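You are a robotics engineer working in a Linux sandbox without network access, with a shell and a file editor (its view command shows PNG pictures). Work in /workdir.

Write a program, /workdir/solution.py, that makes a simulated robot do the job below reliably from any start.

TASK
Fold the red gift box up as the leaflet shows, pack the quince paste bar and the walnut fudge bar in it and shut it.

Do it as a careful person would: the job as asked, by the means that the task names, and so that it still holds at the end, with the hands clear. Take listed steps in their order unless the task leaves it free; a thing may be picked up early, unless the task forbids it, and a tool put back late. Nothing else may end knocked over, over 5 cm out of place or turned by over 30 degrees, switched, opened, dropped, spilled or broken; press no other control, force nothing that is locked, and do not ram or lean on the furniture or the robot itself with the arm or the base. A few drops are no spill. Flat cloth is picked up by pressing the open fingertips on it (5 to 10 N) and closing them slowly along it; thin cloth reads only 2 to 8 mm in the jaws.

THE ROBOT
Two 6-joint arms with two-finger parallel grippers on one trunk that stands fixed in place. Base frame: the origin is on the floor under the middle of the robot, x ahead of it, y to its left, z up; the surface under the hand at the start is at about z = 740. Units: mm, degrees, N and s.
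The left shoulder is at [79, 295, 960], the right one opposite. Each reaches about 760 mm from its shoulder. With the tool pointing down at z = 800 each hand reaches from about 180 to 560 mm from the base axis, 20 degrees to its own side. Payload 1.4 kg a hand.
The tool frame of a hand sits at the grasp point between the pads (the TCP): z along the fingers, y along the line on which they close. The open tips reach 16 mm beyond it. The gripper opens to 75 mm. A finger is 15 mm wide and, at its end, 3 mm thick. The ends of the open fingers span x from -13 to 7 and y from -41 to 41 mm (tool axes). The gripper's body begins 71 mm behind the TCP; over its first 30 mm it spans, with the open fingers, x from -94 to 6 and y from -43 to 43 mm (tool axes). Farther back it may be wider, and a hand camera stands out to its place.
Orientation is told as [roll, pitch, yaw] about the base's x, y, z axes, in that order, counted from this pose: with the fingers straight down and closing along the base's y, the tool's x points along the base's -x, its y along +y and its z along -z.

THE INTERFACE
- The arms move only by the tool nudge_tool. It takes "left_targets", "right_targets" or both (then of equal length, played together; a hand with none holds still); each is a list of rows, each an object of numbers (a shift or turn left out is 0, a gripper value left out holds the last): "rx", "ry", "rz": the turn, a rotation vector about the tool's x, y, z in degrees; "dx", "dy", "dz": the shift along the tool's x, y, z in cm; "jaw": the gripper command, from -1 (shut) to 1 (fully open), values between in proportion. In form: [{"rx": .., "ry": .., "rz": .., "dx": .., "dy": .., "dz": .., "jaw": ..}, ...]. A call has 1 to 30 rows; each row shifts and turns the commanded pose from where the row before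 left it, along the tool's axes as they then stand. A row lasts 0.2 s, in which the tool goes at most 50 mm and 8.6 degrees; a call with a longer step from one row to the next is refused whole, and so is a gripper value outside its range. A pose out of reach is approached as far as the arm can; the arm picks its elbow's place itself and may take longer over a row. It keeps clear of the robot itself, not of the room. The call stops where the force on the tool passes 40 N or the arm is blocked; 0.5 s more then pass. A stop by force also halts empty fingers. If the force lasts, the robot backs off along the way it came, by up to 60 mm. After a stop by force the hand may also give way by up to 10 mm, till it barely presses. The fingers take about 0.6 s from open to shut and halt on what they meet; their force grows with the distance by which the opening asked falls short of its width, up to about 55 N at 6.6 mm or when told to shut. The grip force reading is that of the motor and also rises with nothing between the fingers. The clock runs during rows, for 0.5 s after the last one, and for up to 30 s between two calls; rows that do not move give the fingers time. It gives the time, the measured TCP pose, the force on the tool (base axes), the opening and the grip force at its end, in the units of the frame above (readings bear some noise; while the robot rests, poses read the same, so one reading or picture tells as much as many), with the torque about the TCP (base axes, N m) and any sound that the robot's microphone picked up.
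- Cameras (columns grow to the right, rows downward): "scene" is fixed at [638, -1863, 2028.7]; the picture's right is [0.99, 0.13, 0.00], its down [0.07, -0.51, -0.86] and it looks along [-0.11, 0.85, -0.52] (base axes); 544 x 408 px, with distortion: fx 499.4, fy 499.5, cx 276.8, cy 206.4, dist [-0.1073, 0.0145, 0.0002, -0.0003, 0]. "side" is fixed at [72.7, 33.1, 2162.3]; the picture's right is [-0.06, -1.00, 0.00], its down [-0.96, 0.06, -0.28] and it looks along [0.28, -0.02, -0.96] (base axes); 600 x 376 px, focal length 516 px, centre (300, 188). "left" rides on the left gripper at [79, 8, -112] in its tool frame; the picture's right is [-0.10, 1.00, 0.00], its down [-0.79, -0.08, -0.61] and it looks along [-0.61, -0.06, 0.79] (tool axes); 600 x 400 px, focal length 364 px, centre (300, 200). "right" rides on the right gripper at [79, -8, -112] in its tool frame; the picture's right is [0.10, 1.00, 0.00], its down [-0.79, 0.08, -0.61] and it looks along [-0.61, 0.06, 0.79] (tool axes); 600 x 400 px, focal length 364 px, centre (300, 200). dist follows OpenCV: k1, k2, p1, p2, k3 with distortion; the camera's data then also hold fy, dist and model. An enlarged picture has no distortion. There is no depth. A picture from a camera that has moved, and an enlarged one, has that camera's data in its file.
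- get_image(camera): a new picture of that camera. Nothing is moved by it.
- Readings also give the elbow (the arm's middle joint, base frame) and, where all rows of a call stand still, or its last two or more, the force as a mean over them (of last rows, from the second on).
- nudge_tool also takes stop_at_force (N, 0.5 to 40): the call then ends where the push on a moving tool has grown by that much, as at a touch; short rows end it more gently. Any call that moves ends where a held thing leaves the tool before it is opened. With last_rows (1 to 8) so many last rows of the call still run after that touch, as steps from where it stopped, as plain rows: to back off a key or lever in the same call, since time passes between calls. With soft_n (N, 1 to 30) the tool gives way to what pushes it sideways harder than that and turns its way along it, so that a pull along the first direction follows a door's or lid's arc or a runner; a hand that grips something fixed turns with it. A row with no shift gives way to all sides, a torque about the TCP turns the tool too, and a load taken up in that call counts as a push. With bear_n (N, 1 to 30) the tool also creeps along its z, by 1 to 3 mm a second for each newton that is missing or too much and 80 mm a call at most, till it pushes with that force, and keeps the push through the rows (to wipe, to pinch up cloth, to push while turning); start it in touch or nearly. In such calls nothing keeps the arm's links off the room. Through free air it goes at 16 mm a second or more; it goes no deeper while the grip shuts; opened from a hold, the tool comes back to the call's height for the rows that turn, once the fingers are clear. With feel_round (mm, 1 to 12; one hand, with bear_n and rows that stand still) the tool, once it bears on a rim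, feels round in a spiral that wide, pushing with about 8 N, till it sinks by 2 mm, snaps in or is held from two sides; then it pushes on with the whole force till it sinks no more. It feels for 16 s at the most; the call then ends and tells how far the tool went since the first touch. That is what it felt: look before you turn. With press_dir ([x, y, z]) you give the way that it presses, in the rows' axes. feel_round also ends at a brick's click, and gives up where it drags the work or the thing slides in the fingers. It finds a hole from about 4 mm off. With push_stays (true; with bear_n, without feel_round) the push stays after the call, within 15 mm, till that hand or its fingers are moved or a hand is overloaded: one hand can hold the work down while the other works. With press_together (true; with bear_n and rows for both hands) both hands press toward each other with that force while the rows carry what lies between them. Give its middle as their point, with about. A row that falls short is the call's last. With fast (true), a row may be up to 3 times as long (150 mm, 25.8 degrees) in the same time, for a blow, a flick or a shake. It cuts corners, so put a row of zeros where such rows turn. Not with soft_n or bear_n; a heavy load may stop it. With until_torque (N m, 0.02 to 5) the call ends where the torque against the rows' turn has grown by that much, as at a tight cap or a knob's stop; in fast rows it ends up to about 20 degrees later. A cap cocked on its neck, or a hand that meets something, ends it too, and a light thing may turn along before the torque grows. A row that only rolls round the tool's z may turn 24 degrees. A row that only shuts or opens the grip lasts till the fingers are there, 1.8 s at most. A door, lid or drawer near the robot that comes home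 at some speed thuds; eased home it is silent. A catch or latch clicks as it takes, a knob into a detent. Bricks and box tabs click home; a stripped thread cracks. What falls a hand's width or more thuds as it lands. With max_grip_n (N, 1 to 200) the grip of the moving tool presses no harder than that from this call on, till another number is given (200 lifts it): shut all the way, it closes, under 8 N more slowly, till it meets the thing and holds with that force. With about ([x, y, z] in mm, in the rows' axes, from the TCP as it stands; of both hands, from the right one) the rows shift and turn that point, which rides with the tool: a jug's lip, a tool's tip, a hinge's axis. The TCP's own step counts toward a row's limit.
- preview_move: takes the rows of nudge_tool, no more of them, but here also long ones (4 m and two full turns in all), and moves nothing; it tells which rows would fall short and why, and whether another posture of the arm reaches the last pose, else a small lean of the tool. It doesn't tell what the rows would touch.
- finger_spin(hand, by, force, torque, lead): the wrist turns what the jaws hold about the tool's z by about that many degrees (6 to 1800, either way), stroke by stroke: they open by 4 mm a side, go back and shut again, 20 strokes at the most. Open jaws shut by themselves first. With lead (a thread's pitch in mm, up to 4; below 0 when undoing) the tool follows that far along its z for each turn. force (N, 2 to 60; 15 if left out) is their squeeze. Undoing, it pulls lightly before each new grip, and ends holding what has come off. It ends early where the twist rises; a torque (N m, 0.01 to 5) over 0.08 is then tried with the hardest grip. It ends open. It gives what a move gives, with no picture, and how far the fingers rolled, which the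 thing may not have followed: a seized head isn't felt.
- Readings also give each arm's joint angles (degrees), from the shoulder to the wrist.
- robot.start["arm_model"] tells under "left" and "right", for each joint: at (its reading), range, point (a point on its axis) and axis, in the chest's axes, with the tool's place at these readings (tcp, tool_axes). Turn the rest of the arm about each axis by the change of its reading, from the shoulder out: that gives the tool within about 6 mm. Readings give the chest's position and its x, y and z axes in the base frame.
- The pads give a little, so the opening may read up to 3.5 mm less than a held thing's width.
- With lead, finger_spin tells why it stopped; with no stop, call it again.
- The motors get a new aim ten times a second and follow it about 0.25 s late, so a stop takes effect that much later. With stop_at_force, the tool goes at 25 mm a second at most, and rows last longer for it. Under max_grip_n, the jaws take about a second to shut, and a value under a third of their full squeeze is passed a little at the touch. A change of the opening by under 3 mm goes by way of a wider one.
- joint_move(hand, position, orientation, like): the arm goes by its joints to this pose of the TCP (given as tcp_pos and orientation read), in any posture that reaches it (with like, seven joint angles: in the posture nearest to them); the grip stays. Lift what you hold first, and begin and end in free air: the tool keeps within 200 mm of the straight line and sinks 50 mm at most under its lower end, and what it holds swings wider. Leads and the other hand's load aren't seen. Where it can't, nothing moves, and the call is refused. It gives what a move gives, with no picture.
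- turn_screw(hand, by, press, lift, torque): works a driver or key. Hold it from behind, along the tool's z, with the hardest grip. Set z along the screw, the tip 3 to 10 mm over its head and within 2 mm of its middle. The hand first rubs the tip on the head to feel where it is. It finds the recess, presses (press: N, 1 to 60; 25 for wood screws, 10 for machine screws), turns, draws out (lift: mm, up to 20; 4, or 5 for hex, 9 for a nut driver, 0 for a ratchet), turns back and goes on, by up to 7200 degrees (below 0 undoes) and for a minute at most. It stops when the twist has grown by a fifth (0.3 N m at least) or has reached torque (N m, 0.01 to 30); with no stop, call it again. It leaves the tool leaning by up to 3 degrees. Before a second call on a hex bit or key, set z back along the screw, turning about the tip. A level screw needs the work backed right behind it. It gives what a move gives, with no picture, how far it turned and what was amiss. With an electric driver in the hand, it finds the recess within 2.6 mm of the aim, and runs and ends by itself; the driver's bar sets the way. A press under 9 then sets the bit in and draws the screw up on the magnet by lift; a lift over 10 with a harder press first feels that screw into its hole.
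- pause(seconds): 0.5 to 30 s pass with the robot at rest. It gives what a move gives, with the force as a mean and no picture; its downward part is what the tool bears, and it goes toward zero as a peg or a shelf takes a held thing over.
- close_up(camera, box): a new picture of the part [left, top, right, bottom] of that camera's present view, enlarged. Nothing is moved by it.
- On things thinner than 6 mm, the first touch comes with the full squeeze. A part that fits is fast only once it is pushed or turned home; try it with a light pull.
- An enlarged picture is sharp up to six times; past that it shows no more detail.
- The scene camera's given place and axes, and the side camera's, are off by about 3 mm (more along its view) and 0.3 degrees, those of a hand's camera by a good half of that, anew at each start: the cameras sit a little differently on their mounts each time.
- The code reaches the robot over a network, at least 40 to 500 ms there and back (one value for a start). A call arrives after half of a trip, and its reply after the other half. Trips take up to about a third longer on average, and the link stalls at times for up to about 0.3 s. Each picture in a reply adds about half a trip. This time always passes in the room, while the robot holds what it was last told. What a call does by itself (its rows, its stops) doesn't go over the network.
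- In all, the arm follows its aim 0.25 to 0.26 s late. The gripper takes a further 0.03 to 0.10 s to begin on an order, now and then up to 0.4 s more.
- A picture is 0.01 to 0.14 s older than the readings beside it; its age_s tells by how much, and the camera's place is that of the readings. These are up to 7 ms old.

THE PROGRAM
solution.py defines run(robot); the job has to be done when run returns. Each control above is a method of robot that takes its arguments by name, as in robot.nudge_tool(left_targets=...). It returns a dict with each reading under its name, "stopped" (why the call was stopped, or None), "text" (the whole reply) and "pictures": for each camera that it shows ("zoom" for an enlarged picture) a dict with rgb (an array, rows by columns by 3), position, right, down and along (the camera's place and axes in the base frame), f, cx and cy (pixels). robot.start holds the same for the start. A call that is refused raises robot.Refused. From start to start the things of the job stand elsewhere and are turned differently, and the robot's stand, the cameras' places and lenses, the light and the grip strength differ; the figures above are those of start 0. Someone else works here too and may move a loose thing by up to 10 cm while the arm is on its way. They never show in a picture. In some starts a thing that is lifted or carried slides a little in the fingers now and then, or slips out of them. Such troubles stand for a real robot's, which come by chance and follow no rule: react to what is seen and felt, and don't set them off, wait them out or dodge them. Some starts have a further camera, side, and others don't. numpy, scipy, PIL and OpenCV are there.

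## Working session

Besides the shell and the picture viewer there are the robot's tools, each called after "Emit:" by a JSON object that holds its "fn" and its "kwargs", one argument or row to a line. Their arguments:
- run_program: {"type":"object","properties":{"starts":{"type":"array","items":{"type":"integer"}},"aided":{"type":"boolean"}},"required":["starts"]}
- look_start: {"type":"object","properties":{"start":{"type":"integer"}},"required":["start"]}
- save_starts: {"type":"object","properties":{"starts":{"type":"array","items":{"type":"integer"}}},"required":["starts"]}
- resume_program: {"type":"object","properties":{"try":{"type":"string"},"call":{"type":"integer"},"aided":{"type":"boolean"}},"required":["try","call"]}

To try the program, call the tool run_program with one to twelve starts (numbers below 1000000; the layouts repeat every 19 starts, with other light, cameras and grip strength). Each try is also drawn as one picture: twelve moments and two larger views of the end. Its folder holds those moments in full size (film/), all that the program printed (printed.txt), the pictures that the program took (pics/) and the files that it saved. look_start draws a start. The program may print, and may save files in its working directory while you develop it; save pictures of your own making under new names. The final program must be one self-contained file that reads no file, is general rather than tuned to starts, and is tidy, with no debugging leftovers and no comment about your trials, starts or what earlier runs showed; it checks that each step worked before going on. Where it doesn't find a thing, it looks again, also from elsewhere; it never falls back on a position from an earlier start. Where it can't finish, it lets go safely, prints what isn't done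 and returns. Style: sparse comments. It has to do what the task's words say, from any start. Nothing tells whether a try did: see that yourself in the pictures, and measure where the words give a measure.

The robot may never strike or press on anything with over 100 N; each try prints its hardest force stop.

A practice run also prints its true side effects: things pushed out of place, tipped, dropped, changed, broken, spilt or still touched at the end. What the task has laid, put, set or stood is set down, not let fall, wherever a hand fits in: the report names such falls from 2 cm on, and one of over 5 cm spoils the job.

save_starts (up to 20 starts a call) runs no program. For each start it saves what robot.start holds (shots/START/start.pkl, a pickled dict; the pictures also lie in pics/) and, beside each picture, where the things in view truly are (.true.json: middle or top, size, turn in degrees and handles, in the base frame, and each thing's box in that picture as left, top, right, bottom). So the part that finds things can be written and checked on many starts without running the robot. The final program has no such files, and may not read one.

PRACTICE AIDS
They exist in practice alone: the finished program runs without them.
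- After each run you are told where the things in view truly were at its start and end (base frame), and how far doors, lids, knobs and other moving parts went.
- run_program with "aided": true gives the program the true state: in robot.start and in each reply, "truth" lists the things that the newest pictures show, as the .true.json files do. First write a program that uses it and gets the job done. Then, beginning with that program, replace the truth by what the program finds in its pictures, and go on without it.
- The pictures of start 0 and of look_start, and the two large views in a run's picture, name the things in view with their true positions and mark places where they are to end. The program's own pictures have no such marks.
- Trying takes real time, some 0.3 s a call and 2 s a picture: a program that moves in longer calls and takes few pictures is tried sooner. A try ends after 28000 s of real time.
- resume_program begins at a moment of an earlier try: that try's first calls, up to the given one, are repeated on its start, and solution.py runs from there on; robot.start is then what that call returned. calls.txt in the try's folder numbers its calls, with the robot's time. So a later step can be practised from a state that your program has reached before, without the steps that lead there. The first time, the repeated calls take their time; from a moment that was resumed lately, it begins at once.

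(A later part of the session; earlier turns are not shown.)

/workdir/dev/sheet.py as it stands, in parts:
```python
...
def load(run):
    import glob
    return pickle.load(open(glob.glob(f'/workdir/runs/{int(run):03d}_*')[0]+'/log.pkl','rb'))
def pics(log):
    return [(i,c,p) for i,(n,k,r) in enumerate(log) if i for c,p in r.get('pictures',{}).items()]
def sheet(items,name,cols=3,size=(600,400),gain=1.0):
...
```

```bash
cd /workdir; cat dev/vis.py dev/exp.py dev/lib.py dev/dry.py dev/sheet.py
```

```text
class Box:
    """Where the box lies and how far each crease is folded."""

    def __init__(self, x, y, yaw, **folds):
        self.state = dict(x=x, y=y, yaw=yaw, **folds)
        self.R, self.t = turn((0, 0, 1), yaw), vec(x, y, TABLE)

    def __getitem__(self, name):
        return self.state.get(name, 0.0)

    def but(self, **changes):
        return Box(**{**self.state, **changes})

    def at(self, u, v, w=0.0):
        return self.R @ vec(u, v, w) + self.t

    def local(self, p):
        return (p - self.t) @ self.R

    def panels(self):
        return {name: (self.R @ R, self.R @ t + self.t) for name, (R, t) in panel_poses(self.state).items()}


class View:
    """A picture without distortion and its camera's pose."""

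    def __init__(self, picture):
        self.f, self.c = picture['f'], vec(picture['cx'], picture['cy'])
        self.rgb = picture['rgb']
        if 'dist' in picture:
            K = np.array([[self.f, 0, self.c[0] - 0.5], [0, picture['fy'], self.c[1] - 0.5], [0, 0, 1]])
            self.rgb = cv2.undistort(self.rgb, K, np.array(picture['dist'], float))
        self.p = vec(*picture['position'])
        self.R = Rotation.from_matrix(np.c_[picture['right'], picture['down'], picture['along']]).as_matrix()
        smooth = cv2.GaussianBlur(self.rgb.astype(np.float32), (0, 0), 0.7)
        self.light = smooth.mean(2)
        self.red = (smooth[..., 0] - smooth[..., 1:].max(2)) / (smooth[..., 0] + 15)
        card = self.red > 0.5
        self.bright = np.median(self.light[card]) * 1.1 if card.sum() > 50 else 50.0

    def project(self, X, shift=None):
        p, R = self.p, self.R
        if shift is not None:
            p, R = p + shift[:3], expm(np.radians(shift[3:])) @ R
        d = (X - p) @ R
        return self.f * d[..., :2] / np.maximum(d[..., 2:], 5.0) + self.c

    def sample(self, image, x, outside=np.nan):
        return map_coordinates(image, [x[..., 1] - 0.5, x[..., 0] - 0.5], order=1, cval=outside)

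    def evidence(self):
        """1 on red card, -1 on what is light and not red, 0 on what may be a hand."""
        return np.float32(self.red > 0.42) - np.float32((self.red < 0.3) & (self.light > self.bright))

    def silhouette(self, box, shift=None):
        mask = np.zeros(self.red.shape, np.uint8)
        for name, (R, t) in box.panels().items():
            x = self.project(CORNERS[name] @ R.T + t, shift)
            cv2.fillConvexPoly(mask, cv2.convexHull(np.int32(np.clip(x - 0.5, -2e4, 2e4) * 8)), 1, shift=3)
        return mask

    def matches(self, box, shift, reach):
        """For points on the model's outline, the nearest step from red to light along the normal."""
        mask, found = self.silhouette(box, shift), {}
        steps = np.arange(-reach - 4, reach + 4.01, 0.5)
        for name, (R, t) in box.panels().items():
            P, T = EDGES[name]
            N = np.cross(T, (0, 0, 1))
            x, ahead, out, top = (self.project((P + d) @ R.T + t, shift) for d in (0, T, N, vec(0, 0, CARD)))
            n = (ahead - x)[:, ::-1] * (-1, 1)
            n *= (np.sign(((out - x) * n).sum(1)) / (np.linalg.norm(n, axis=1) + 1e-9))[:, None]
            upper = (((top - x) * n).sum(1) > 0)[:, None]
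            x, P = np.where(upper, top, x), P + upper * vec(0, 0, CARD)
            free = (self.sample(mask, x + 2.5 * n, 1) == 0) & (self.sample(mask, x + 5 * n, 1) == 0)
            P, x, n = P[free], x[free], n[free]
            line = x[:, None] + steps[:, None] * n[:, None]
            red, light = self.sample(self.red, line), self.sample(self.light, line)
            step = ((red[:, 7:-8] > 0.4) & (red[:, 8:-7] <= 0.4) & (red[:, 15:] < 0.28)
                    & (light[:, 15:] > self.bright))
            i = np.flatnonzero(step.any(1))
            if len(i):
                k = np.where(step[i], np.abs(steps[7:-8]), 1e9).argmin(1) + 7
                offset = steps[k] + 0.5 * (red[i, k] - 0.4) / (red[i, k] - red[i, k + 1])
                found[name] = P[i], n[i], x[i] + offset[:, None] * n[i]
        return found


def fit_box(views, box, free, slack, reaches):
    """Fits the box's `free` values (name: spread) and each camera's pose (spread `slack`) to the outline.

    Returns the box, the cameras' shifts and the number of close edge points on each panel."""
    names = list(free)
    spread = np.r_[list(free.values()), np.repeat(np.array(slack * len(views), float), 3)]
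    x = np.zeros(len(spread))

    def unpack(x):
        x = x * spread
        return box.but(**{n: box[n] + d for n, d in zip(names, x)}), x[len(names):].reshape(-1, 6)

    def errors(x):
        model, shifts = unpack(x)
        poses = model.panels()
        return [(name, ((view.project(P @ poses[name][0].T + poses[name][1], shift) - to) * n).sum(1))
                for view, shift, found in zip(views, shifts, seen) for name, (P, n, to) in found.items()]

    for reach in reaches:
        model, shifts = unpack(x)
        seen = [view.matches(model, shift, reach) for view, shift in zip(views, shifts)]
        if not any(seen):
            return box, unpack(x * 0)[1], {}
        scale = max(reach / 5, 0.7)
        for _ in range(3):
            e = np.concatenate([e for _, e in errors(x)])
            J = np.array([np.concatenate([e for _, e in errors(x + d)]) - e for d in np.eye(len(x)) * 1e-4]).T * 1e4
            w = 0.3 / (scale ** 2 + e ** 2)
            x = x - np.linalg.solve(J.T @ (J * w[:, None]) + np.eye(len(x)), J.T @ (w * e) + x)
    close = {}
    for name, e in errors(x):
        close[name] = close.get(name, 0) + int((np.abs(e) < 1.5).sum())
    return *unpack(x), close


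GRID = 4.0


def table_grid(w=0.0):
    x, y = np.meshgrid(np.arange(0, 1100, GRID), np.arange(-800, 800, GRID))
    return np.dstack([x, y, np.full_like(x, TABLE + w)])


def search_blank(views):
    """The flat blank's rough place, by template, and the share of it that shows red."""
    grid = table_grid(CARD)
    seen = [view.sample(view.evidence(), view.project(grid), 0) for view in views]
    score = np.float32(np.max(seen, 0) + 0.3 * np.minimum(np.min(seen, 0), 0) * (np.max(seen, 0) <= 0))
    best = 0.0, None
    for yaw in range(-180, 180, 5):
        shape = np.zeros((161, 161), np.float32)
        for panel in PANELS.values():
            outline = np.array(panel[3]) @ turn((0, 0, 1), yaw)[:2, :2].T
            cv2.fillPoly(shape, [np.int32(np.round(outline / GRID + 80))], 1)
        kernel = 2 * shape - cv2.dilate(shape, np.ones((9, 9)))
        _, top, _, (i, j) = cv2.minMaxLoc(cv2.filter2D(score, -1, kernel, borderType=cv2.BORDER_CONSTANT))
        top /= np.abs(kernel).sum()
        if top > best[0]:
            best = top, Box(*grid[j, i, :2], yaw)
    return best[1], best[0]


np.set_printoptions(precision=1,suppress=True,linewidth=170)
CAL16={'left':[0.3,1.38,0.49,-3.14,1.41,1.3,-5.25,-0.05,10.9,-0.08,-0.89,0.26,2.32,-0.3,-3.46,-0.19,-0.2,0.0],
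       'right':[0.77,0.71,0.45,-6.47,-1.08,0.17,-17.61,-10.59,7.18,-0.44,-0.46,-0.32,-0.26,-0.57,-1.2,-0.26,-0.01,0.0]}
SHORT={'front wall':'front','back wall':'back','lid':'lid','tuck flap':'tuck'}
for _s,_n in (('left','L'),('right','R')):
    for _a,_b in (('front ear','fear'),('back ear','bear'),('lid wing','wing'),('outer wall','outer'),('wall top','top'),('inner wall','inner')): SHORT[_s+' '+_a]=_b+_n
def truth(r):
    out={}
    for t in r.get('truth',[]):
        if t['name']=='red gift box': out['box']=(t['centre'],t['yaw'],t['tilt'])
        elif 'now' in t: out[SHORT[t['name'][13:]]]=t['now']
        elif 'bar' in t['name']: out[t['name'].split()[0]]=(t['centre'],t['yaw'])
    return out
def zoom(rig,cam,P,w):
    c=rig.robot.start['pictures'][cam] if not hasattr(rig,'cams') else rig.cams[cam]
    d=P-c['position']; z=d@c['along']
    x=c['cx']+c['f']*(d@c['right'])/z; y=c['cy']+c['f']*(d@c['down'])/z; w=w*c['f']/z
    return rig.robot.close_up(camera=cam,box=[int(x-w),int(y-.66*w),int(x+w),int(y+.66*w)])
def tool(z,x):
    z=unit(z); x=unit(vec(*x)-z*(z@vec(*x))); return np.c_[x,np.cross(z,x),z]
def run(robot):
    robot=Logged(robot)
    try: go(robot)
    finally: robot.save()
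class X:
    """experiment helper: works in the true box frame"""
    def __init__(s,robot,cal=CAL16):
        s.robot=robot; s.rig=Rig(robot); s.L,s.R=s.rig.arms; s.T={}; s.off={a:vec(0,0,16) for a in s.rig.arms}
        for a in s.rig.arms: a.cal=np.array(cal[a.name])
        s.upd(robot.start); s.frame()
    def home(s):
        for a,k in ((s.L,1),(s.R,-1)): s.rig.jump(a,vec(330,k*300,930),DOWN); a.jaw=-1
    def upd(s,r):
        s.T.update(truth(r))
    def frame(s):
        if 'box' in s.T: c,y,_=s.T['box']; s.B=turn([0,0,1],y); s.b=vec(c[0],c[1],740)
    def W(s,u,v,w): return s.B@vec(u,v,w)+s.b
    def tool(s,z,x): return tool(s.B@vec(*z),s.B@vec(*x))
    def P(s,a,uvw,Rt): return s.W(*uvw)-Rt@s.off[a],Rt
    def mv(s,a,pts,Rt,speed=120,tag=None,**k):
        r=s.rig.move({a:[s.P(a,p,Rt) for p in pts]},speed,**k); s.upd(r)
        if tag is not None: s.st(a,tag)
    def st(s,a,tag=''):
        p,Rt=a.pose(); tip=s.B.T@(p+Rt@s.off[a]-s.b); p2,R2=a.true(a.aim); t2=s.B.T@(p2+R2@s.off[a]-s.b)
        snd=[l for l in s.rig.last['text'].split('\n') if 'sound' in l or 'click' in l or 'heard' in l]
        print(tag,a.name[0],'n',s.robot.n,'tip',tip,'aim',t2,'F',s.B.T@a.force,'|',s.state(),*snd)
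    def state(s):
        return ' '.join(f'{k}={v}' for k,v in s.T.items() if k not in('quince','walnut','box') and abs(v)>1.5)+' box %s %s %s'%s.T['box']
    def look(s,c=(0,0,20),w=220,cam='side'):
        s.upd(zoom(s.rig,cam,s.W(*c),w)); print('   look',s.state())
import sys,pickle,json,glob,time
sys.path.insert(0,'/workdir/dev'); import sheet
for _f in ('kin','boxm','vis','arm'): exec(compile(open(f'/workdir/dev/{_f}.py').read(),_f,'exec'))
np.set_printoptions(precision=1,suppress=True,linewidth=170)
def shot(s):
    st=pickle.load(open(f'/workdir/shots/{s}/start.pkl','rb'))
    return st,{t['name']:t for f in glob.glob(f'/workdir/shots/{s}/pics/*.true.json') for t in json.load(open(f))['things']}
def overlay(view,box,shift=None):
    im=view.rgb.copy()
    for n,(R,t) in box.panels().items():
        x=view.project(np.array([(u,v,CARD/2) for u,v in PANELS[n][3]])@R.T+t,shift)
        cv2.polylines(im,[np.int32(np.clip(x-.5,-2e4,2e4)*8)],True,(0,255,0),1,cv2.LINE_AA,3)
    return im
"""dry run of solution.py against a kinematic stand-in: prints reach warnings and clearances"""
import pickle,sys,numpy as np,builtins,os
ns={}; exec(open('solution.py').read(),ns)
st=pickle.load(open(f'shots/{sys.argv[1]}/start.pkl','rb'))
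import json,glob
st['truth']=[t for f in glob.glob(f'shots/{sys.argv[1]}/pics/*.true.json') for t in json.load(open(f))['things']]
class Fake:
    class Refused(Exception): pass
    def __init__(s):
        s.start=st; s.r={k:v for k,v in st.items() if k not in('pictures','truth')}; s.t=0
        s.ch={h:ns['Chain'](st['arm_model'][h],np.array(st['chest position'])) for h in ('left','right')}
        s.pose={h:(np.array(st[h+'_tcp_pos']),ns['from_rpy'](st[h+'_orientation'])) for h in s.ch}; s.q={h:s.ch[h].q0 for h in s.ch}
        s.arms={h:ns['Arm'](h,st) for h in s.ch}
        for h in s.ch: s.arms[h].cal=np.array(ns['CAL16'][h])
    def put(s,h,p,R):
        s.pose[h]=p,R; s.q[h]=s.ch[h].ik(p,R,s.q[h])[0]; q=np.degrees(s.q[h])
        s.r.update({h+'_tcp_pos':list(p),h+'_orientation':list(ns['to_rpy'](R)),h+'_joint angles':list(np.insert(q,2,0))})
    def joint_move(s,hand,position,orientation,**k):
        s.put(hand,np.array(position),ns['from_rpy'](orientation)); return dict(s.r)
    def nudge_tool(s,left_targets=None,right_targets=None,**k):
        m=1e9
        for i in range(len(left_targets or right_targets)):
            for h,rows in (('left',left_targets),('right',right_targets)):
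                if rows:
                    r=rows[i];p,R=s.pose[h]; s.put(h,p+R@np.array([r.get(k,0) for k in('dx','dy','dz')])*10,R@ns['expm'](np.radians([r.get(k,0) for k in('rx','ry','rz')])))
            a,b=[s.arms[h].balls(s.q[h]) for h in s.ch]
            m=min(m,(np.linalg.norm(a[:,None,:3]-b[None,:,:3],axis=2)-a[:,None,3]-b[None,:,3]).min()); s.t+=.2
        s.t+=.7
        if m<10: builtins.print('ARMS CLOSE',round(m),np.round(s.pose['left'][0]),np.round(s.pose['right'][0]))
        return dict(s.r)
    def get_image(s,camera,**k): s.t+=.3; return dict(stopped=None,pictures={camera:st['pictures'][camera]})
    def close_up(s,camera,**k): s.t+=.3; return dict(stopped=None,pictures={'zoom':st['pictures'][camera]})
    def pause(s,seconds): s.t+=seconds; return dict(s.r)
ns['print']=lambda *a: builtins.print(*a) if (len(sys.argv)>2 or str(a[0]).startswith(('REACH','=='))) else None
f=Fake(); os.chdir('/tmp'); ns['run'](f); print('sim time',f.t)
import pickle,sys,numpy as np,cv2
def load(run):
    import glob
    return pickle.load(open(glob.glob(f'/workdir/runs/{int(run):03d}_*')[0]+'/log.pkl','rb'))
def pics(log):
    return [(i,c,p) for i,(n,k,r) in enumerate(log) if i for c,p in r.get('pictures',{}).items()]
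def sheet(items,name,cols=3,size=(600,400),gain=1.0):
    rows=(len(items)+cols-1)//cols
    W=np.zeros((rows*size[1],cols*size[0],3),'u1')
    for j,(t,im) in enumerate(items):
        s=min(size[0]/im.shape[1],size[1]/im.shape[0]); im=cv2.resize(im,None,fx=s,fy=s,interpolation=cv2.INTER_AREA)[:size[1],:size[0]]
        im=np.clip(im*float(gain),0,255).astype('u1')
        cv2.putText(im,str(t),(4,16),0,.55,(0,255,255),2)
        W[j//cols*size[1]:j//cols*size[1]+im.shape[0],j%cols*size[0]:j%cols*size[0]+im.shape[1]]=im
    cv2.imwrite(f'/workdir/pics/{name}.png',W[...,::-1])
if __name__=='__main__':
    log=load(sys.argv[1]); P=pics(log)
    sel=eval('P['+sys.argv[2]+']') if len(sys.argv)>2 else P
    cols=int(sys.argv[3]) if len(sys.argv)>3 else 3
    w=int(sys.argv[4]) if len(sys.argv)>4 else 600
    sheet([(f'{i} {c}',p['rgb']) for i,c,p in sel],'s',cols,(w,w*2//3),1.2); print(len(P))
```

View /workdir/start0/pics/000_side.png

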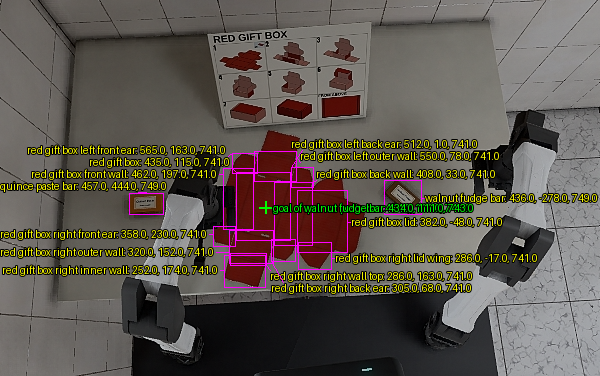

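View /workdir/start0/pics/000_scene.png

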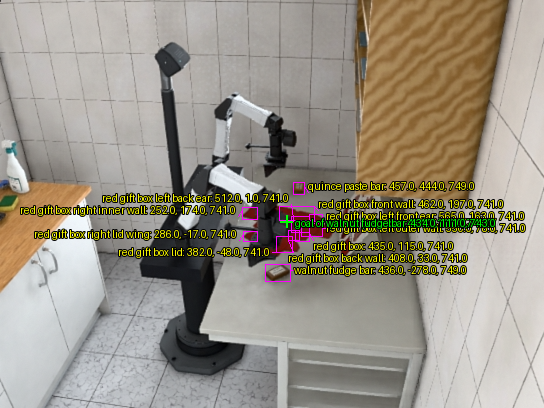

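```bash
cd /workdir; cat dev/t4.py dev/t5.py dev/t6.py dev/t7.py dev/e4.py dev/e5.py; ls pics; cat shots/1/pics/*side*.true.json | head -c 5000
```

```text
import pickle,sys
exec(open('dev/kin.py').read()); exec(open('dev/boxm.py').read())
from scipy.ndimage import map_coordinates
np.set_printoptions(precision=2,suppress=True,linewidth=170)
def redness(rgb):
    f=cv2.GaussianBlur(rgb.astype('f4'),(0,0),0.7); return (f[...,0]-np.maximum(f[...,1],f[...,2]))/(f[...,0]+15)
def flat_pts():
    m=np.zeros((2000,2000),'u1')
    for n,p in PANELS.items(): cv2.fillPoly(m,[np.round((np.array(p[3])+[250,150])*4).astype('i4')],1)
    P=np.vstack([e[0] for e in EDGES.values()]);T=np.vstack([e[1] for e in EDGES.values()])
    N=np.c_[T[:,1],-T[:,0],T[:,2]]
    ok=np.ones(len(P),bool)
    for d in (1,3,6):
        x=np.round((P+d*N+[250,150,0])*4).astype(int); ok&=m[x[:,1],x[:,0]]==0
    return P[ok],T[ok],N[ok]
FP,FT,FN=flat_pts()
def proj(X,pos,R,pic):
    d=(X-pos)@R; return np.c_[pic['f']*d[:,0]/d[:,2]+pic['cx'],pic['f']*d[:,1]/d[:,2]+pic['cy']],d[:,2]
def fit(pic,pos,R,dbg=None):
    """camera pose in the box frame"""
    red=redness(pic['rgb']); lum=cv2.GaussianBlur(pic['rgb'].astype('f4').mean(2),(0,0),0.7)
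    m=red>0.45; base=np.median(lum[m]); H,W=red.shape
    for rad in (60,50,40,30,20,12,8,5,4,3):
        P=FP.copy(); P[:,2]=np.where(((pos-FP)*FN).sum(1)>0,0,CARD)
        x,z=proj(P,pos,R,pic); x2,_=proj(P+FT,pos,R,pic); t=x2-x; t/=np.linalg.norm(t,axis=1)[:,None]; n=np.c_[-t[:,1],t[:,0]]
        x3,_=proj(P+FN,pos,R,pic); n*=np.sign(((x3-x)*n).sum(1))[:,None]
        s=np.arange(-rad-4,rad+4.01,0.5); S=x[:,None]+s[None,:,None]*n[:,None]-0.5
        r=map_coordinates(red,[S[...,1],S[...,0]],order=1,cval=np.nan); l=map_coordinates(lum,[S[...,1],S[...,0]],order=1,cval=np.nan)
        c=(r[:,7:-8]>0.4)&(r[:,8:-7]<=0.4)&(r[:,15:]<0.25)&(l[:,15:]>base*1.15)&(r[:,:-15]>0.4)
        cost=np.where(c,abs(s[7:-8]),1e9); k=cost.argmin(1); ok=(cost.min(1)<1e8)&(z>20); i=np.where(ok)[0]; k=k[ok]+7
        off=s[k]+0.5*(r[i,k]-0.4)/(r[i,k]-r[i,k+1])
        tgt=x[i]+off[:,None]*n[i]
        def res(a):
            y,_=proj(P[i],pos+a[:3],expm(a[3:]/200)@R,pic); return np.r_[((y-tgt)*n[i]).sum(1),a*rad*0.02]
        a=least_squares(res,np.zeros(6),loss='cauchy',f_scale=max(rad/5,0.5)).x
        e=res(a)[:-6]; pos=pos+a[:3];R=expm(a[3:]/200)@R
    if dbg is not None:
        im=pic['rgb'].copy(); x,z=proj(P,pos,R,pic)
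        for j,(p,q) in enumerate(zip(x,z)):
            if q>20: cv2.circle(im,(int(p[0]),int(p[1])),1,(0,255,0) if ok[j] else (0,0,255),-1)
        dbg.append(im)
    return pos,R,(abs(e)<1).sum(),len(e),np.median(abs(e))
if __name__=='__main__':
    sys.path.insert(0,'dev'); import sheet
    log=sheet.load(4); B=turn([0,0,1],-96); b=vec(363,-12,740); out=[];dbg=[]
    for i,c,p in sheet.pics(log)[:48]:
        r=log[i-1][2]; Rc=Rotation.from_matrix(np.c_[p['right'],p['down'],p['along']]).as_matrix()
        pos,R,n,N,med=fit(p,B.T@(p['position']-b),B.T@Rc,dbg)
        pos=B@pos+b;R=B@R
        pt=np.array(r[c+'_tcp_pos']);Rt=from_rpy(r[c+'_orientation']); D=R@Rc.T
        tp=pos+D@(pt-p['position'])
        print(i,c,n,N,round(med,2),'dtcp',tp-pt,'drot',np.degrees(logm(D)),'tool',np.degrees(Rt.T@logm(D)),'q',np.array(r[c+'_joint angles'])[REAL])
        out.append((i,c,n,r,tp,D@Rt))
    pickle.dump(out,open('dev/cal4.pkl','wb'))
    sheet.sheet(list(enumerate(dbg))[::4],'s',4,(450,300))
import pickle,sys
exec(open('dev/kin.py').read())
np.set_printoptions(precision=2,suppress=True,linewidth=170)
sys.path.insert(0,'dev'); import sheet
st=sheet.load(4)[0][2]
ch={h:Chain(st['arm_model'][h],np.array(st['chest position'])) for h in ('left','right')}
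out=pickle.load(open('dev/cal4.pkl','rb'))
for H in ch:
    D=[]
    for i,h,n,r,tp,Rt in out:
        if h!=H: continue
        q=np.radians(np.array(r[h+'_joint angles'])[REAL])
        q,_=ch[h].ik(np.array(r[h+'_tcp_pos']),from_rpy(r[h+'_orientation']),q)
        qc,_=ch[h].ik(r['cmd'][1],r['cmd'][2],q)
        qt,_=ch[h].ik(tp,Rt,q,clip=False)
        p,R,J,pts=ch[h].fk(q)
        ms=[(0.5*(pts[1]+pts[2]),1.4,1),(0.5*(pts[2]+pts[3]),1.0,2),(pts[4],.45,3),(pts[5],.4,4),(p+R@vec(-35,0,-85),.7,5)]
        g=np.array([sum(J[3:,j]@np.cross(c-pts[j],[0,0,-9.81*m])/1000 for c,m,l in ms if l>=j) for j in range(6)])
        D.append((q,qc,qt,g,tp,Rt))
        print(i,np.degrees(qt-q),np.degrees(qc-q).round(1),g)
    for name,use in (('off',(1,0,0,0,0)),('off+cam',(1,1,0,0,0)),('off+cam+play',(1,1,1,0,0)),('off+cam+grav',(1,1,0,1,0)),('all',(1,1,1,1,0)),('all+base',(1,1,1,1,1))):
        def res(a):
            a=a*np.repeat(use,6); e=[]
            for q,qc,qt,g,tp,Rt in D:
                p,R,_,_=ch[H].fk(q+np.radians(a[:6]+a[12:18]*np.tanh(np.degrees(qc-q)*3)+a[18:24]*g))
                p=p+R@a[6:9];R=R@expm(np.radians(a[9:12]))
                E=expm(np.radians(a[27:30])); p=E@(p-vec(363,0,740))+vec(363,0,740)+a[24:27]; R=E@R
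                e.append(np.r_[p-tp,np.degrees(logm(R@Rt.T))*3])
            return np.r_[np.ravel(e),a[6:9]*.4,a[9:12]*4,a[12:24]*.5,a[24:27]*.5,a[27:]*2]
        s=least_squares(res,np.zeros(30)); e=s.fun[:6*len(D)].reshape(-1,6)
        print(H,name,e.std(0)/[1,1,1,3,3,3]); print((s.x*np.repeat(use,6)).reshape(-1,6)[np.array(use)>0])
exec(open('dev/t5.py').read().split("    for name,use")[0].replace("print(i,","(i,")+'''    ALL[H]=D''',g:=dict(ALL={}))
import numpy as np
globals().update(g)
def model(H,a,q,qc,g):
    c=ch[H]; old=c.points.copy(),c.tcp.copy()
    p,R,_,pts=c.fk(q+np.radians(a[:6]+a[12:18]*np.tanh(np.degrees(qc-q)*3)+a[18:24]*g))
    p=p+a[30]*unit(pts[2]-pts[1])+a[31]*unit(pts[3]-pts[2])
    p=p+R@a[6:9];R=R@expm(np.radians(a[9:12]))
    E=expm(np.radians(a[27:30])); p=E@(p-vec(363,0,740))+vec(363,0,740)+a[24:27]; R=E@R
    return p,R
sig=dict(off=[5]*6,cam=[1.7]*3+[.17]*3,play=[.3]*6,grav=[.3]*3+[1]*3,shift=[10]*3,rot=[1]*3,link=[3]*2)
for use in ('off cam play shift','off cam play shift rot','off cam play shift grav','off cam play shift link','off cam play shift rot grav','off cam play shift rot grav link'):
  S=np.concatenate([np.array(v)*(k in use.split()) for k,v in sig.items()])
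  for H in ch:
    def res(x):
        e=[]
        for q,qc,qt,g,tp,Rt in ALL[H]:
            p,R=model(H,x*S,q,qc,g); e.append(np.r_[p-tp,np.degrees(logm(R@Rt.T))*4])
        return np.r_[np.ravel(e),x*.6]
    s=least_squares(res,np.zeros(32)); e=s.fun[:-32].reshape(-1,6)
    print(use,H,e.std(0)/[1,1,1,4,4,4],round(s.cost,1)); a=s.x*S; print('    ',list(map(float,a.round(2))))
from lib import *
for s in list(range(38)):
    st,T=shot(s); b=T['red gift box']; out=[]
    for cams in (['scene'],['scene','side']):
        t=time.time(); views=[View(st['pictures'][c]) for c in cams]
        box,sc=search_blank(views)
        box,sh,cl=fit_box(views,box,dict(x=20,y=20,yaw=6),(3,.3),(8,5,3))
        out.append('%.2f %5.1f %5.1f %5.1f n=%3d %.1fs'%(sc,box['x']-b['centre'][0],box['y']-b['centre'][1],(box['yaw']-b['yaw']+180)%360-180,sum(cl.values()),time.time()-t))
    print(s,' | '.join(out))
def go(robot):
    rig=Rig(robot); L,R=rig.arms
    for a,s in ((L,1),(R,-1)):
        a.cal=np.array(CAL16[a.name]); rig.jump(a,vec(330,s*300,930),DOWN); a.jaw=-1
    B=turn([0,0,1],-96); b=vec(363,-12,740)
    def W(u,v,w): return B@vec(u,v,w)+b
    off={L:vec(0,0,16),R:vec(0,0,16)}
    def st(a,tag=''):
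        p,Rt=a.pose(); tip=B.T@(p+Rt@off[a]-b); p2,R2=a.true(a.aim); t2=B.T@(p2+R2@off[a]-b)
        print(tag,a.name,'n',robot.n,'tip',tip,'aim',t2,'F',B.T@a.force)
    def P(a,u,v,w,Rt): return W(u,v,w)-Rt@off[a],Rt
    def look(c=W(-100,0,20),w=200,cam='side'):
        t=truth(zoom(rig,cam,c,w)); print('   ',{k:v for k,v in t.items() if v and k not in('quince','walnut')}); return t
    def hz(a,X,w):
        p,Rt=a.pose(); s=1 if a is L else -1
        c=p+Rt@vec(79,8*s,-112); Rc=Rt@np.c_[[-.1*s,1,0],[-.79,-.08*s,-.61],[-.61,-.06*s,.79]]
        d=Rc.T@(X-c); x=300+364*d[0]/d[2];y=200+364*d[1]/d[2]
        r=robot.close_up(camera=a.name,box=[max(0,int(x-w)),max(0,int(y-w*2/3)),min(600,int(x+w)),min(400,int(y+w*2/3))]); r['poses']=[k.pose() for k in rig.arms]; return r
    # tip shape
    Rr=tool([0,.75,-1],[0,-1,-.5])
    rig.move({R:[(vec(400,-50,830),Rr)],L:[(vec(400,75,840),DOWN)]},rest=2)
    hz(R,vec(400,75,840),60);hz(R,vec(400,75,860),130)
    L.jaw=-0.3
    rig.move({L:[(vec(400,75,840),DOWN@turn([0,0,1],-80))]},rest=2)
    hz(R,vec(400,75,840),60);hz(R,vec(400,75,860),130)
    Rr=tool(B@vec(-.3,0,-1),B@vec(0,-1,0))
    rig.move({L:[(vec(400,220,860),DOWN)]}); rig.move({R:[P(R,40,0,60,Rr)]})
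    rig.move({R:[P(R,40,0,10,Rr),P(R,40,0,-12,Rr)]},60)
    def attempt(tag,Rl,jaw,o,push,edge=-223.7,v=0):
        nonlocal b
        t=look(); 
        if 'box' in t: b=vec(*t['box'][0][:2],740)
        print('=====',tag)
        off[L]=o; L.jaw=jaw
        rig.move({L:[P(L,edge-14,v,50,Rl)]})
        rig.move({L:[P(L,edge-14,v,10,Rl),P(L,edge-14,v,-4,Rl)]},50); st(L,'down')
        rig.move({L:[P(L,edge+push,v,-3,Rl)]},25,rest=1); st(L,'in')
        for du,w in ((0,4),(0,9),(1,20)):
            rig.move({L:[P(L,edge+push+du,v,w,Rl)]},20); st(L,w)
        t=truth(robot.get_image(camera='left')); print('   ',{k:v for k,v in t.items() if v and k not in('quince','walnut')})
        rig.move({L:[P(L,edge-25,v,25,Rl),P(L,edge-25,v,60,Rl)]},80)
    attempt('pad 10',tool(B@vec(.18,0,-1),B@vec(0,-1,0)),0.9,vec(0,35.6,16),9)
    attempt('pad 25',tool(B@vec(.45,0,-1),B@vec(0,-1,0)),0.9,vec(0,35.6,16),9)
    attempt('closed 0',tool(B@vec(0,0,-1),B@vec(0,-1,0)),-1,vec(0,0,16),7)
    attempt('x 15',tool(B@vec(.27,0,-1),B@vec(1,0,0)),-1,vec(6,0,16),9)
    attempt('x 35',tool(B@vec(.7,0,-1),B@vec(1,0,0)),-1,vec(6,0,16),9)
    attempt('pad 10 hard',tool(B@vec(.18,0,-1),B@vec(0,-1,0)),0.9,vec(0,35.6,16),18)
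    look()
def go(robot):
    x=X(robot); L,R=x.L,x.R; x.home()
    x.look((0,-30,0))
    Rr=x.tool((-.4,0,-1),(0,-1,0))
    x.mv(R,[(-20,100,60)],Rr); x.mv(R,[(-20,100,10),(-20,100,-12)],Rr,60,'press')
    x.mv(R,[(-20,140,-12)],Rr,40,'drag'); x.frame()
    Rl=x.tool((0,.42,-1),(-1,0,0)); L.jaw=0; 
    s=np.sign(Rl[:,1]@x.B[:,1]); x.off[L]=vec(0,-s*18.75,16)
    def arc(r,th): th=np.radians(th); return (-30,-54.1-r*np.cos(th),1.3+r*np.sin(th))
    x.mv(L,[(-30,-133,50)],Rl); x.mv(L,[(-30,-133,10),(-30,-133,-4)],Rl,50,'down')
    x.mv(L,[(-30,-103,-3)],Rl,30,'in',rest=1)
    for th in (5,10,20,30,40,50,60): x.mv(L,[arc(50,th)],Rl,30,th)
    for top in (60,90,110,130,150,165):
        cur=x.T.get('front',0)
        x.mv(L,[arc(50,t) for t in np.arange(cur,top+.1,5)] or [arc(50,top)],Rl,50,'TO %d'%top)
        back=[arc(50,t) for t in np.arange(top,max(top-75,15),-10)]
        x.mv(L,back,Rl,70,'released')
        if top in (90,130):
            x.upd(x.rig.take(robot.pause(seconds=10))); x.st(L,'after 10 s')
        if top==110: x.look((0,-60,30),150)
    x.upd(x.rig.take(robot.pause(seconds=10))); x.st(L,'after 10 s')
    x.look((0,-60,30),150)
blank.png
leaf.png
rect.png
s.png
sides0.png
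sides1.png
sides2.png
{"time_s": 0.0, "things": [{"name": "red gift box", "centre": [463.0, 174.0, 741.0], "size": [176.0, 108.0, 3.0], "yaw": -92.0, "tilt": 0, "foot_top_z": [740.0, 743.0], "box": [267, 154, 323, 213]}, {"name": "quince paste bar", "centre": [502.0, 528.0, 749.0], "size": [90.0, 52.0, 19.0], "yaw": -118.0, "tilt": 0, "foot_top_z": [740.0, 759.0], "box": [243, 82, 258, 97]}, {"name": "red gift box inside", "top": [467.0, 173.0, 743.0], "size": [132.0, 81.0], "yaw": -92.0}, {"name": "walnut fudge bar", "centre": [557.0, -298.0, 749.0], "size": [90.0, 52.0, 19.0], "yaw": 82.0, "tilt": 0, "foot_top_z": [740.0, 759.0], "box": [390, 275, 420, 311]}, {"name": "red gift box left front ear", "centre": [383.0, 286.0, 741.0], "handles": [[388.0, 304.0, 741.0]], "moves": "turns", "axis": [1.0, -0.04, 0.0], "pivot": [380.0, 262.0, 741.0], "now": -0.0, "shut_open": [90.0, 0.0], "box": [248, 158, 267, 178]}, {"name": "red gift box front wall", "centre": [377.0, 177.0, 741.0], "moves": "turns", "axis": [0.04, 1.0, 0.0], "pivot": [409.0, 176.0, 741.0], "now": 0.0, "shut_open": [90.0, 0.0], "box": [250, 169, 293, 222]}, {"name": "red gift box left outer wall", "centre": [469.0, 294.0, 741.0], "moves": "turns", "axis": [1.0, -0.04, 0.0], "pivot": [467.0, 262.0, 741.0], "now": -0.0, "shut_open": [90.0, 0.0], "box": [258, 138, 296, 168]}, {"name": "red gift box left wall top", "centre": [470.0, 330.0, 741.0], "moves": "turns", "axis": [1.0, -0.04, 0.0], "pivot": [470.0, 327.0, 741.0], "now": 0.0, "shut_open": [90.0, 0.0], "box": [263, 137, 285, 150]}, {"name": "red gift box left inner wall", "centre": [472.0, 366.0, 741.0], "handles": [[473.0, 390.0, 741.0]], "moves": "turns", "axis": [1.0, -0.04, 0.0], "pivot": [470.0, 334.0, 741.0], "now": 0.0, "shut_open": [90.0, 0.0], "box":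 [255, 123, 285, 148]}, {"name": "red gift box right front ear", "centre": [374.0, 69.0, 741.0], "handles": [[377.0, 50.0, 741.0]], "moves": "turns", "axis": [-1.0, 0.04, 0.0], "pivot": [373.0, 93.0, 741.0], "now": -0.0, "shut_open": [90.0, 0.0], "box": [276, 213, 299, 233]}, {"name": "red gift box left back ear", "centre": [553.0, 279.0, 741.0], "handles": [[550.0, 297.0, 741.0]], "moves": "turns", "axis": [1.0, -0.04, 0.0], "pivot": [554.0, 255.0, 741.0], "now": 0.0, "shut_open": [90.0, 0.0], "box": [291, 136, 313, 154]}, {"name": "red gift box right outer wall", "centre": [458.0, 53.0, 741.0], "moves": "turns", "axis": [-1.0, 0.04, 0.0], "pivot": [460.0, 85.0, 741.0], "now": -0.0, "shut_open": [90.0, 0.0], "box": [293, 198, 334, 231]}, {"name": "red gift box back wall", "centre": [550.0, 170.0, 741.0], "moves": "turns", "axis": [-0.04, -1.0, 0.0], "pivot": [517.0, 171.0, 741.0], "now": -0.0, "shut_open": [90.0, 0.0], "box": [297, 145, 340, 197]}, {"name": "red gift box right wall top", "centre": [457.0, 17.0, 741.0], "moves": "turns", "axis": [-1.0, 0.04, 0.0], "pivot": [457.0, 20.0, 741.0], "now": 0.0, "shut_open": [90.0, 0.0], "box": [304, 215, 334, 232]}, {"name": "red gift box right back ear", "centre": [544.0, 61.0, 741.0], "handles": [[539.0, 43.0, 741.0]], "moves": "turns", "axis": [-1.0, 0.04, 0.0], "pivot": [547.0, 85.0, 741.0], "now": 0.0, "shut_open": [90.0, 0.0], "box": [324, 188, 343, 209]}, {"name": "red gift box right inner wall", "centre": [455.0, -18.0, 741.0], "handles": [[454.0, -43.0, 741.0]], "moves": "turns", "axis": [-1.0, 0.04, 0.0], "pivot": [457.0, 14.0, 741.0], "now": 0.0, "shut_open": [90.0, 0.0], "box": [306, 217, 343, 249]}]}
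```

View /workdir/pics/leaf.png

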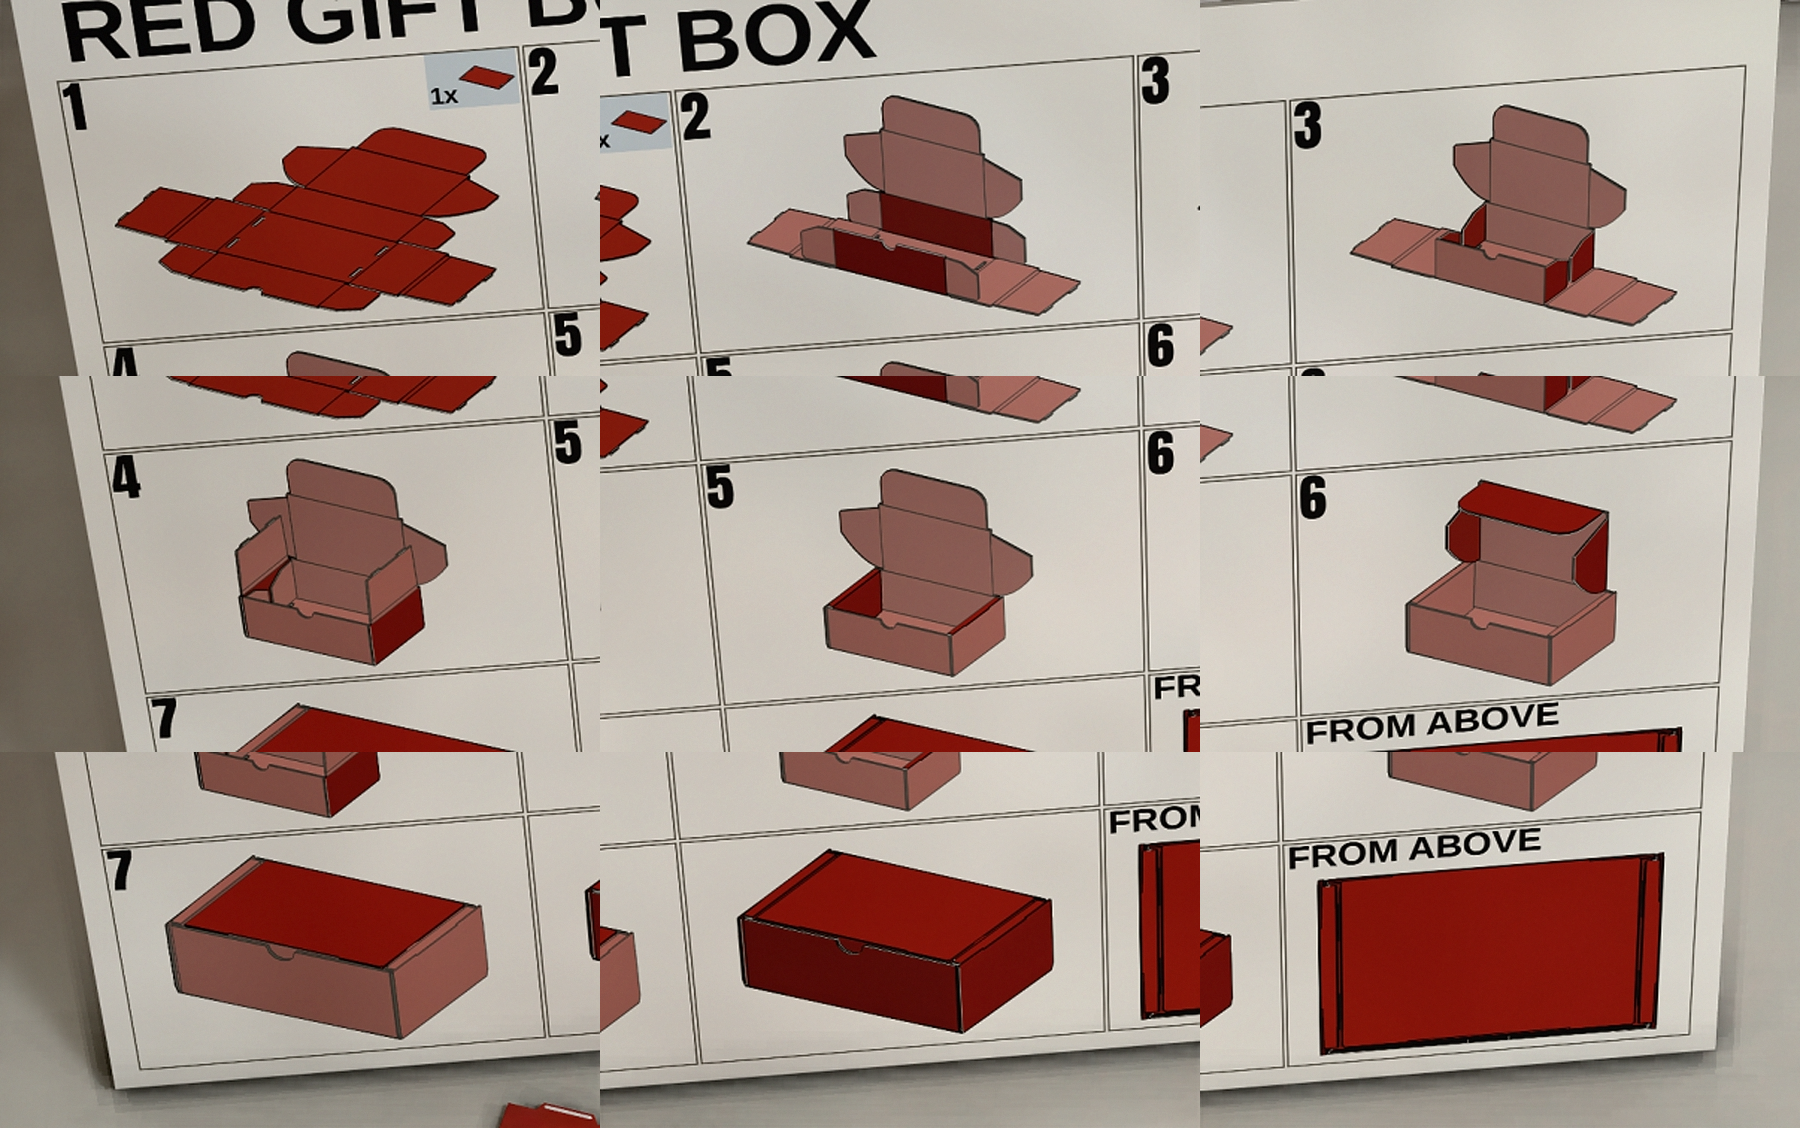

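View /workdir/pics/sides0.png

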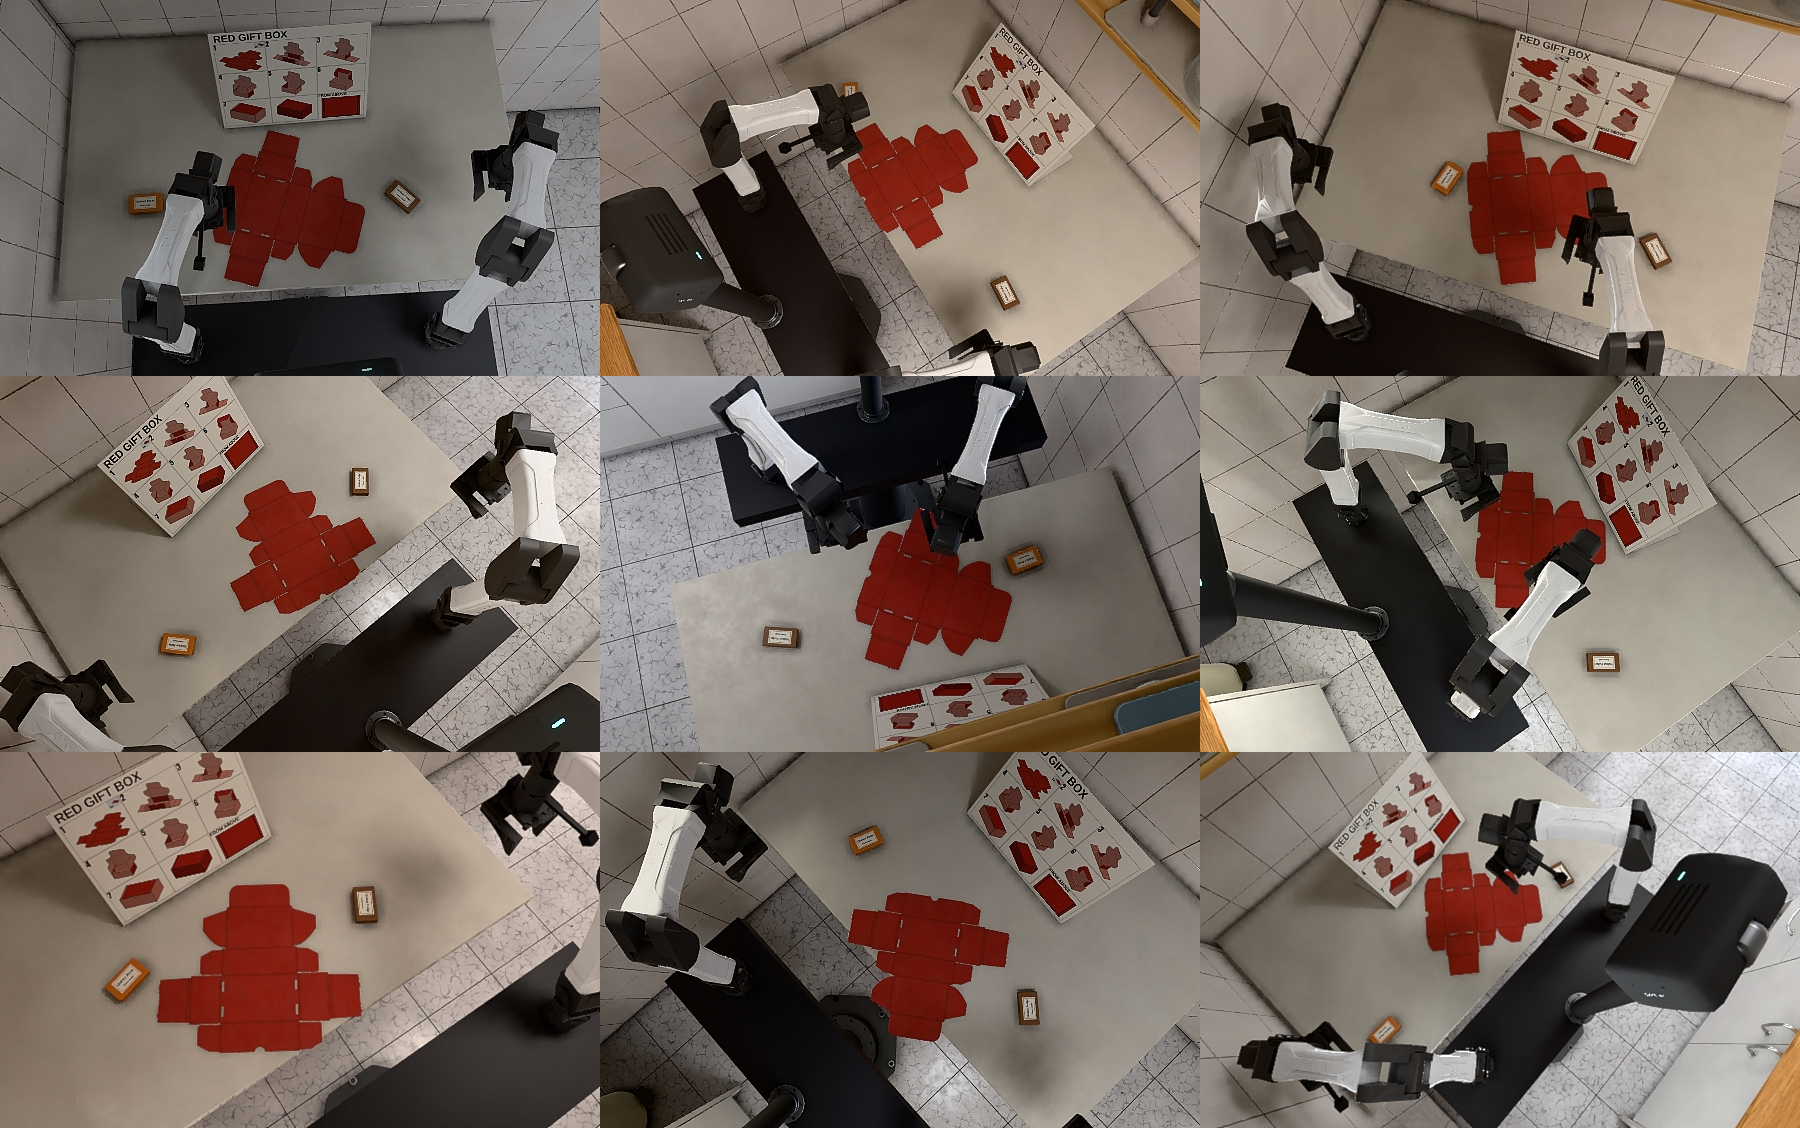

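```bash
cd /workdir; python3 - <<'E'
import sys; sys.path.insert(0,'dev')
from lib import *
log=sheet.load(4)
i,c,p=sheet.pics(log)[0]
print({k:(v if k!='rgb' else v.shape) for k,v in p.items()})
print([k for k in log[i][2]]); print(log[i][2]['text'][:600])
st=log[0][2]; print({k:(v if k!='rgb' else v.shape) for k,v in st['pictures']['left'].items()})
print(st['arm_model']['left'])
log=sheet.load(8)
for n,k,r in log[1:]:
    for l in r['text'].split('\n'):
        if 'reach' in l: print(l[:400])
print(log[5][2]['text'][:1500])
E
```

```text
{'position': array([242.3, 215.5, 906.8]), 'right': array([ 0.5,  0.8, -0. ]), 'down': array([ 0.3, -0.2,  0.9]), 'along': array([ 0.8, -0.5, -0.3]), 'f': 363.5, 'cx': 300.0, 'cy': 200.0, 'age_s': 0.019, 'rgb': (400, 600, 3)}
['stopped', 'text', 'taken', 'truth', 'pictures']
taken
{'position': array([ 226.9,  137.2, 1063.1]), 'right': array([ 0.1,  1. , -0. ]), 'down': array([ 0.8, -0.1,  0.6]), 'along': array([ 0.6, -0.1, -0.8]), 'f': 363.5, 'cx': 300.0, 'cy': 200.0, 'age_s': 0.023, 'rgb': (400, 600, 3)}
{'at': [30.52, 14.69, 0.0, 94.57, 70.62, 89.23, 29.66], 'range': [[-148.0, 173.0], [-88.0, 118.0], [0.0, 0.0], [2.0, 175.0], [-88.0, 88.0], [2.0, 178.0], [-118.0, 118.0]], 'point': [[60.0, 300.0, -40.9], [77.2, 289.8, 0.0], [77.2, 289.8, 0.0], [134.9, 255.8, 255.4], [351.2, 128.3, 231.2], [385.4, 108.2, 157.3], [351.2, 127.8, 121.9]], 'axis': [[0.0, 0.0, -1.0], [0.5078, 0.8615, 0.0], [0.0, 0.0, 0.0], [0.5078, 0.8615, 0.0], [0.5078, 0.8615, 0.0], [0.8615, -0.5078, 0.002], [0.0051, 0.0126, 0.9999]], 'slides': [False, False, False, False, False, False, False], 'tcp': [306.5, 126.8, -8.9], 'tool_axes': [[-0.9999, 0.0151, 0.0049], [0.015, 0.9998, -0.0127], [-0.0051, -0.0126, -0.9999]]}
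left hand out of reach, approached as far as the arm can: row 14 (row 14: the arm would meet the robot's body; short by 4.0 mm and 1.0 degrees)
left hand out of reach, approached as far as the arm can: row 27 (row 27: the arm would meet the other arm; short by 7.0 mm and 1.0 degrees)
time_s: 7.9
left_tcp_pos: [329.5, 299.4, 929.5]
left_orientation: [-0.8, 3.2, -0.2]
left_wrist_force: [4.2, 0.2, 0.5]
left_wrist_torque: [0.03, 0.05, 0.03]
left_width: 75.1
left_grip_force: 0.0
left_joint angles: [-0.3, 13.1, 0.0, 102.2, 68.0, 89.2, -0.5]
left_elbow: [142.5, 302.1, 1217.9]
right_tcp_pos: [467.9, -10.4, 755.8]
right_orientation: [19.1, 4.7, -6.7]
right_wrist_force: [-3.9, -2.3, 5.6]
right_wrist_torque: [-0.03, -0.03, 0.03]
right_width: 0.0
right_grip_force: 36.7
right_joint angles: [26.6, 67.3, 0.0, 54.8, 50.9, 71.6, 35.2]
right_elbow: [294.7, -184.7, 1062.9]
right joints allow a turn about the tool's z of: [80.0, -160.0]
chest position: [-0.0, 0.1, 959.7]
chest axes: [[1.0, 0.0, 0.0001], [0.0, 1.0, 0.0], [-0.0001, 0.0, 1.0]]
```

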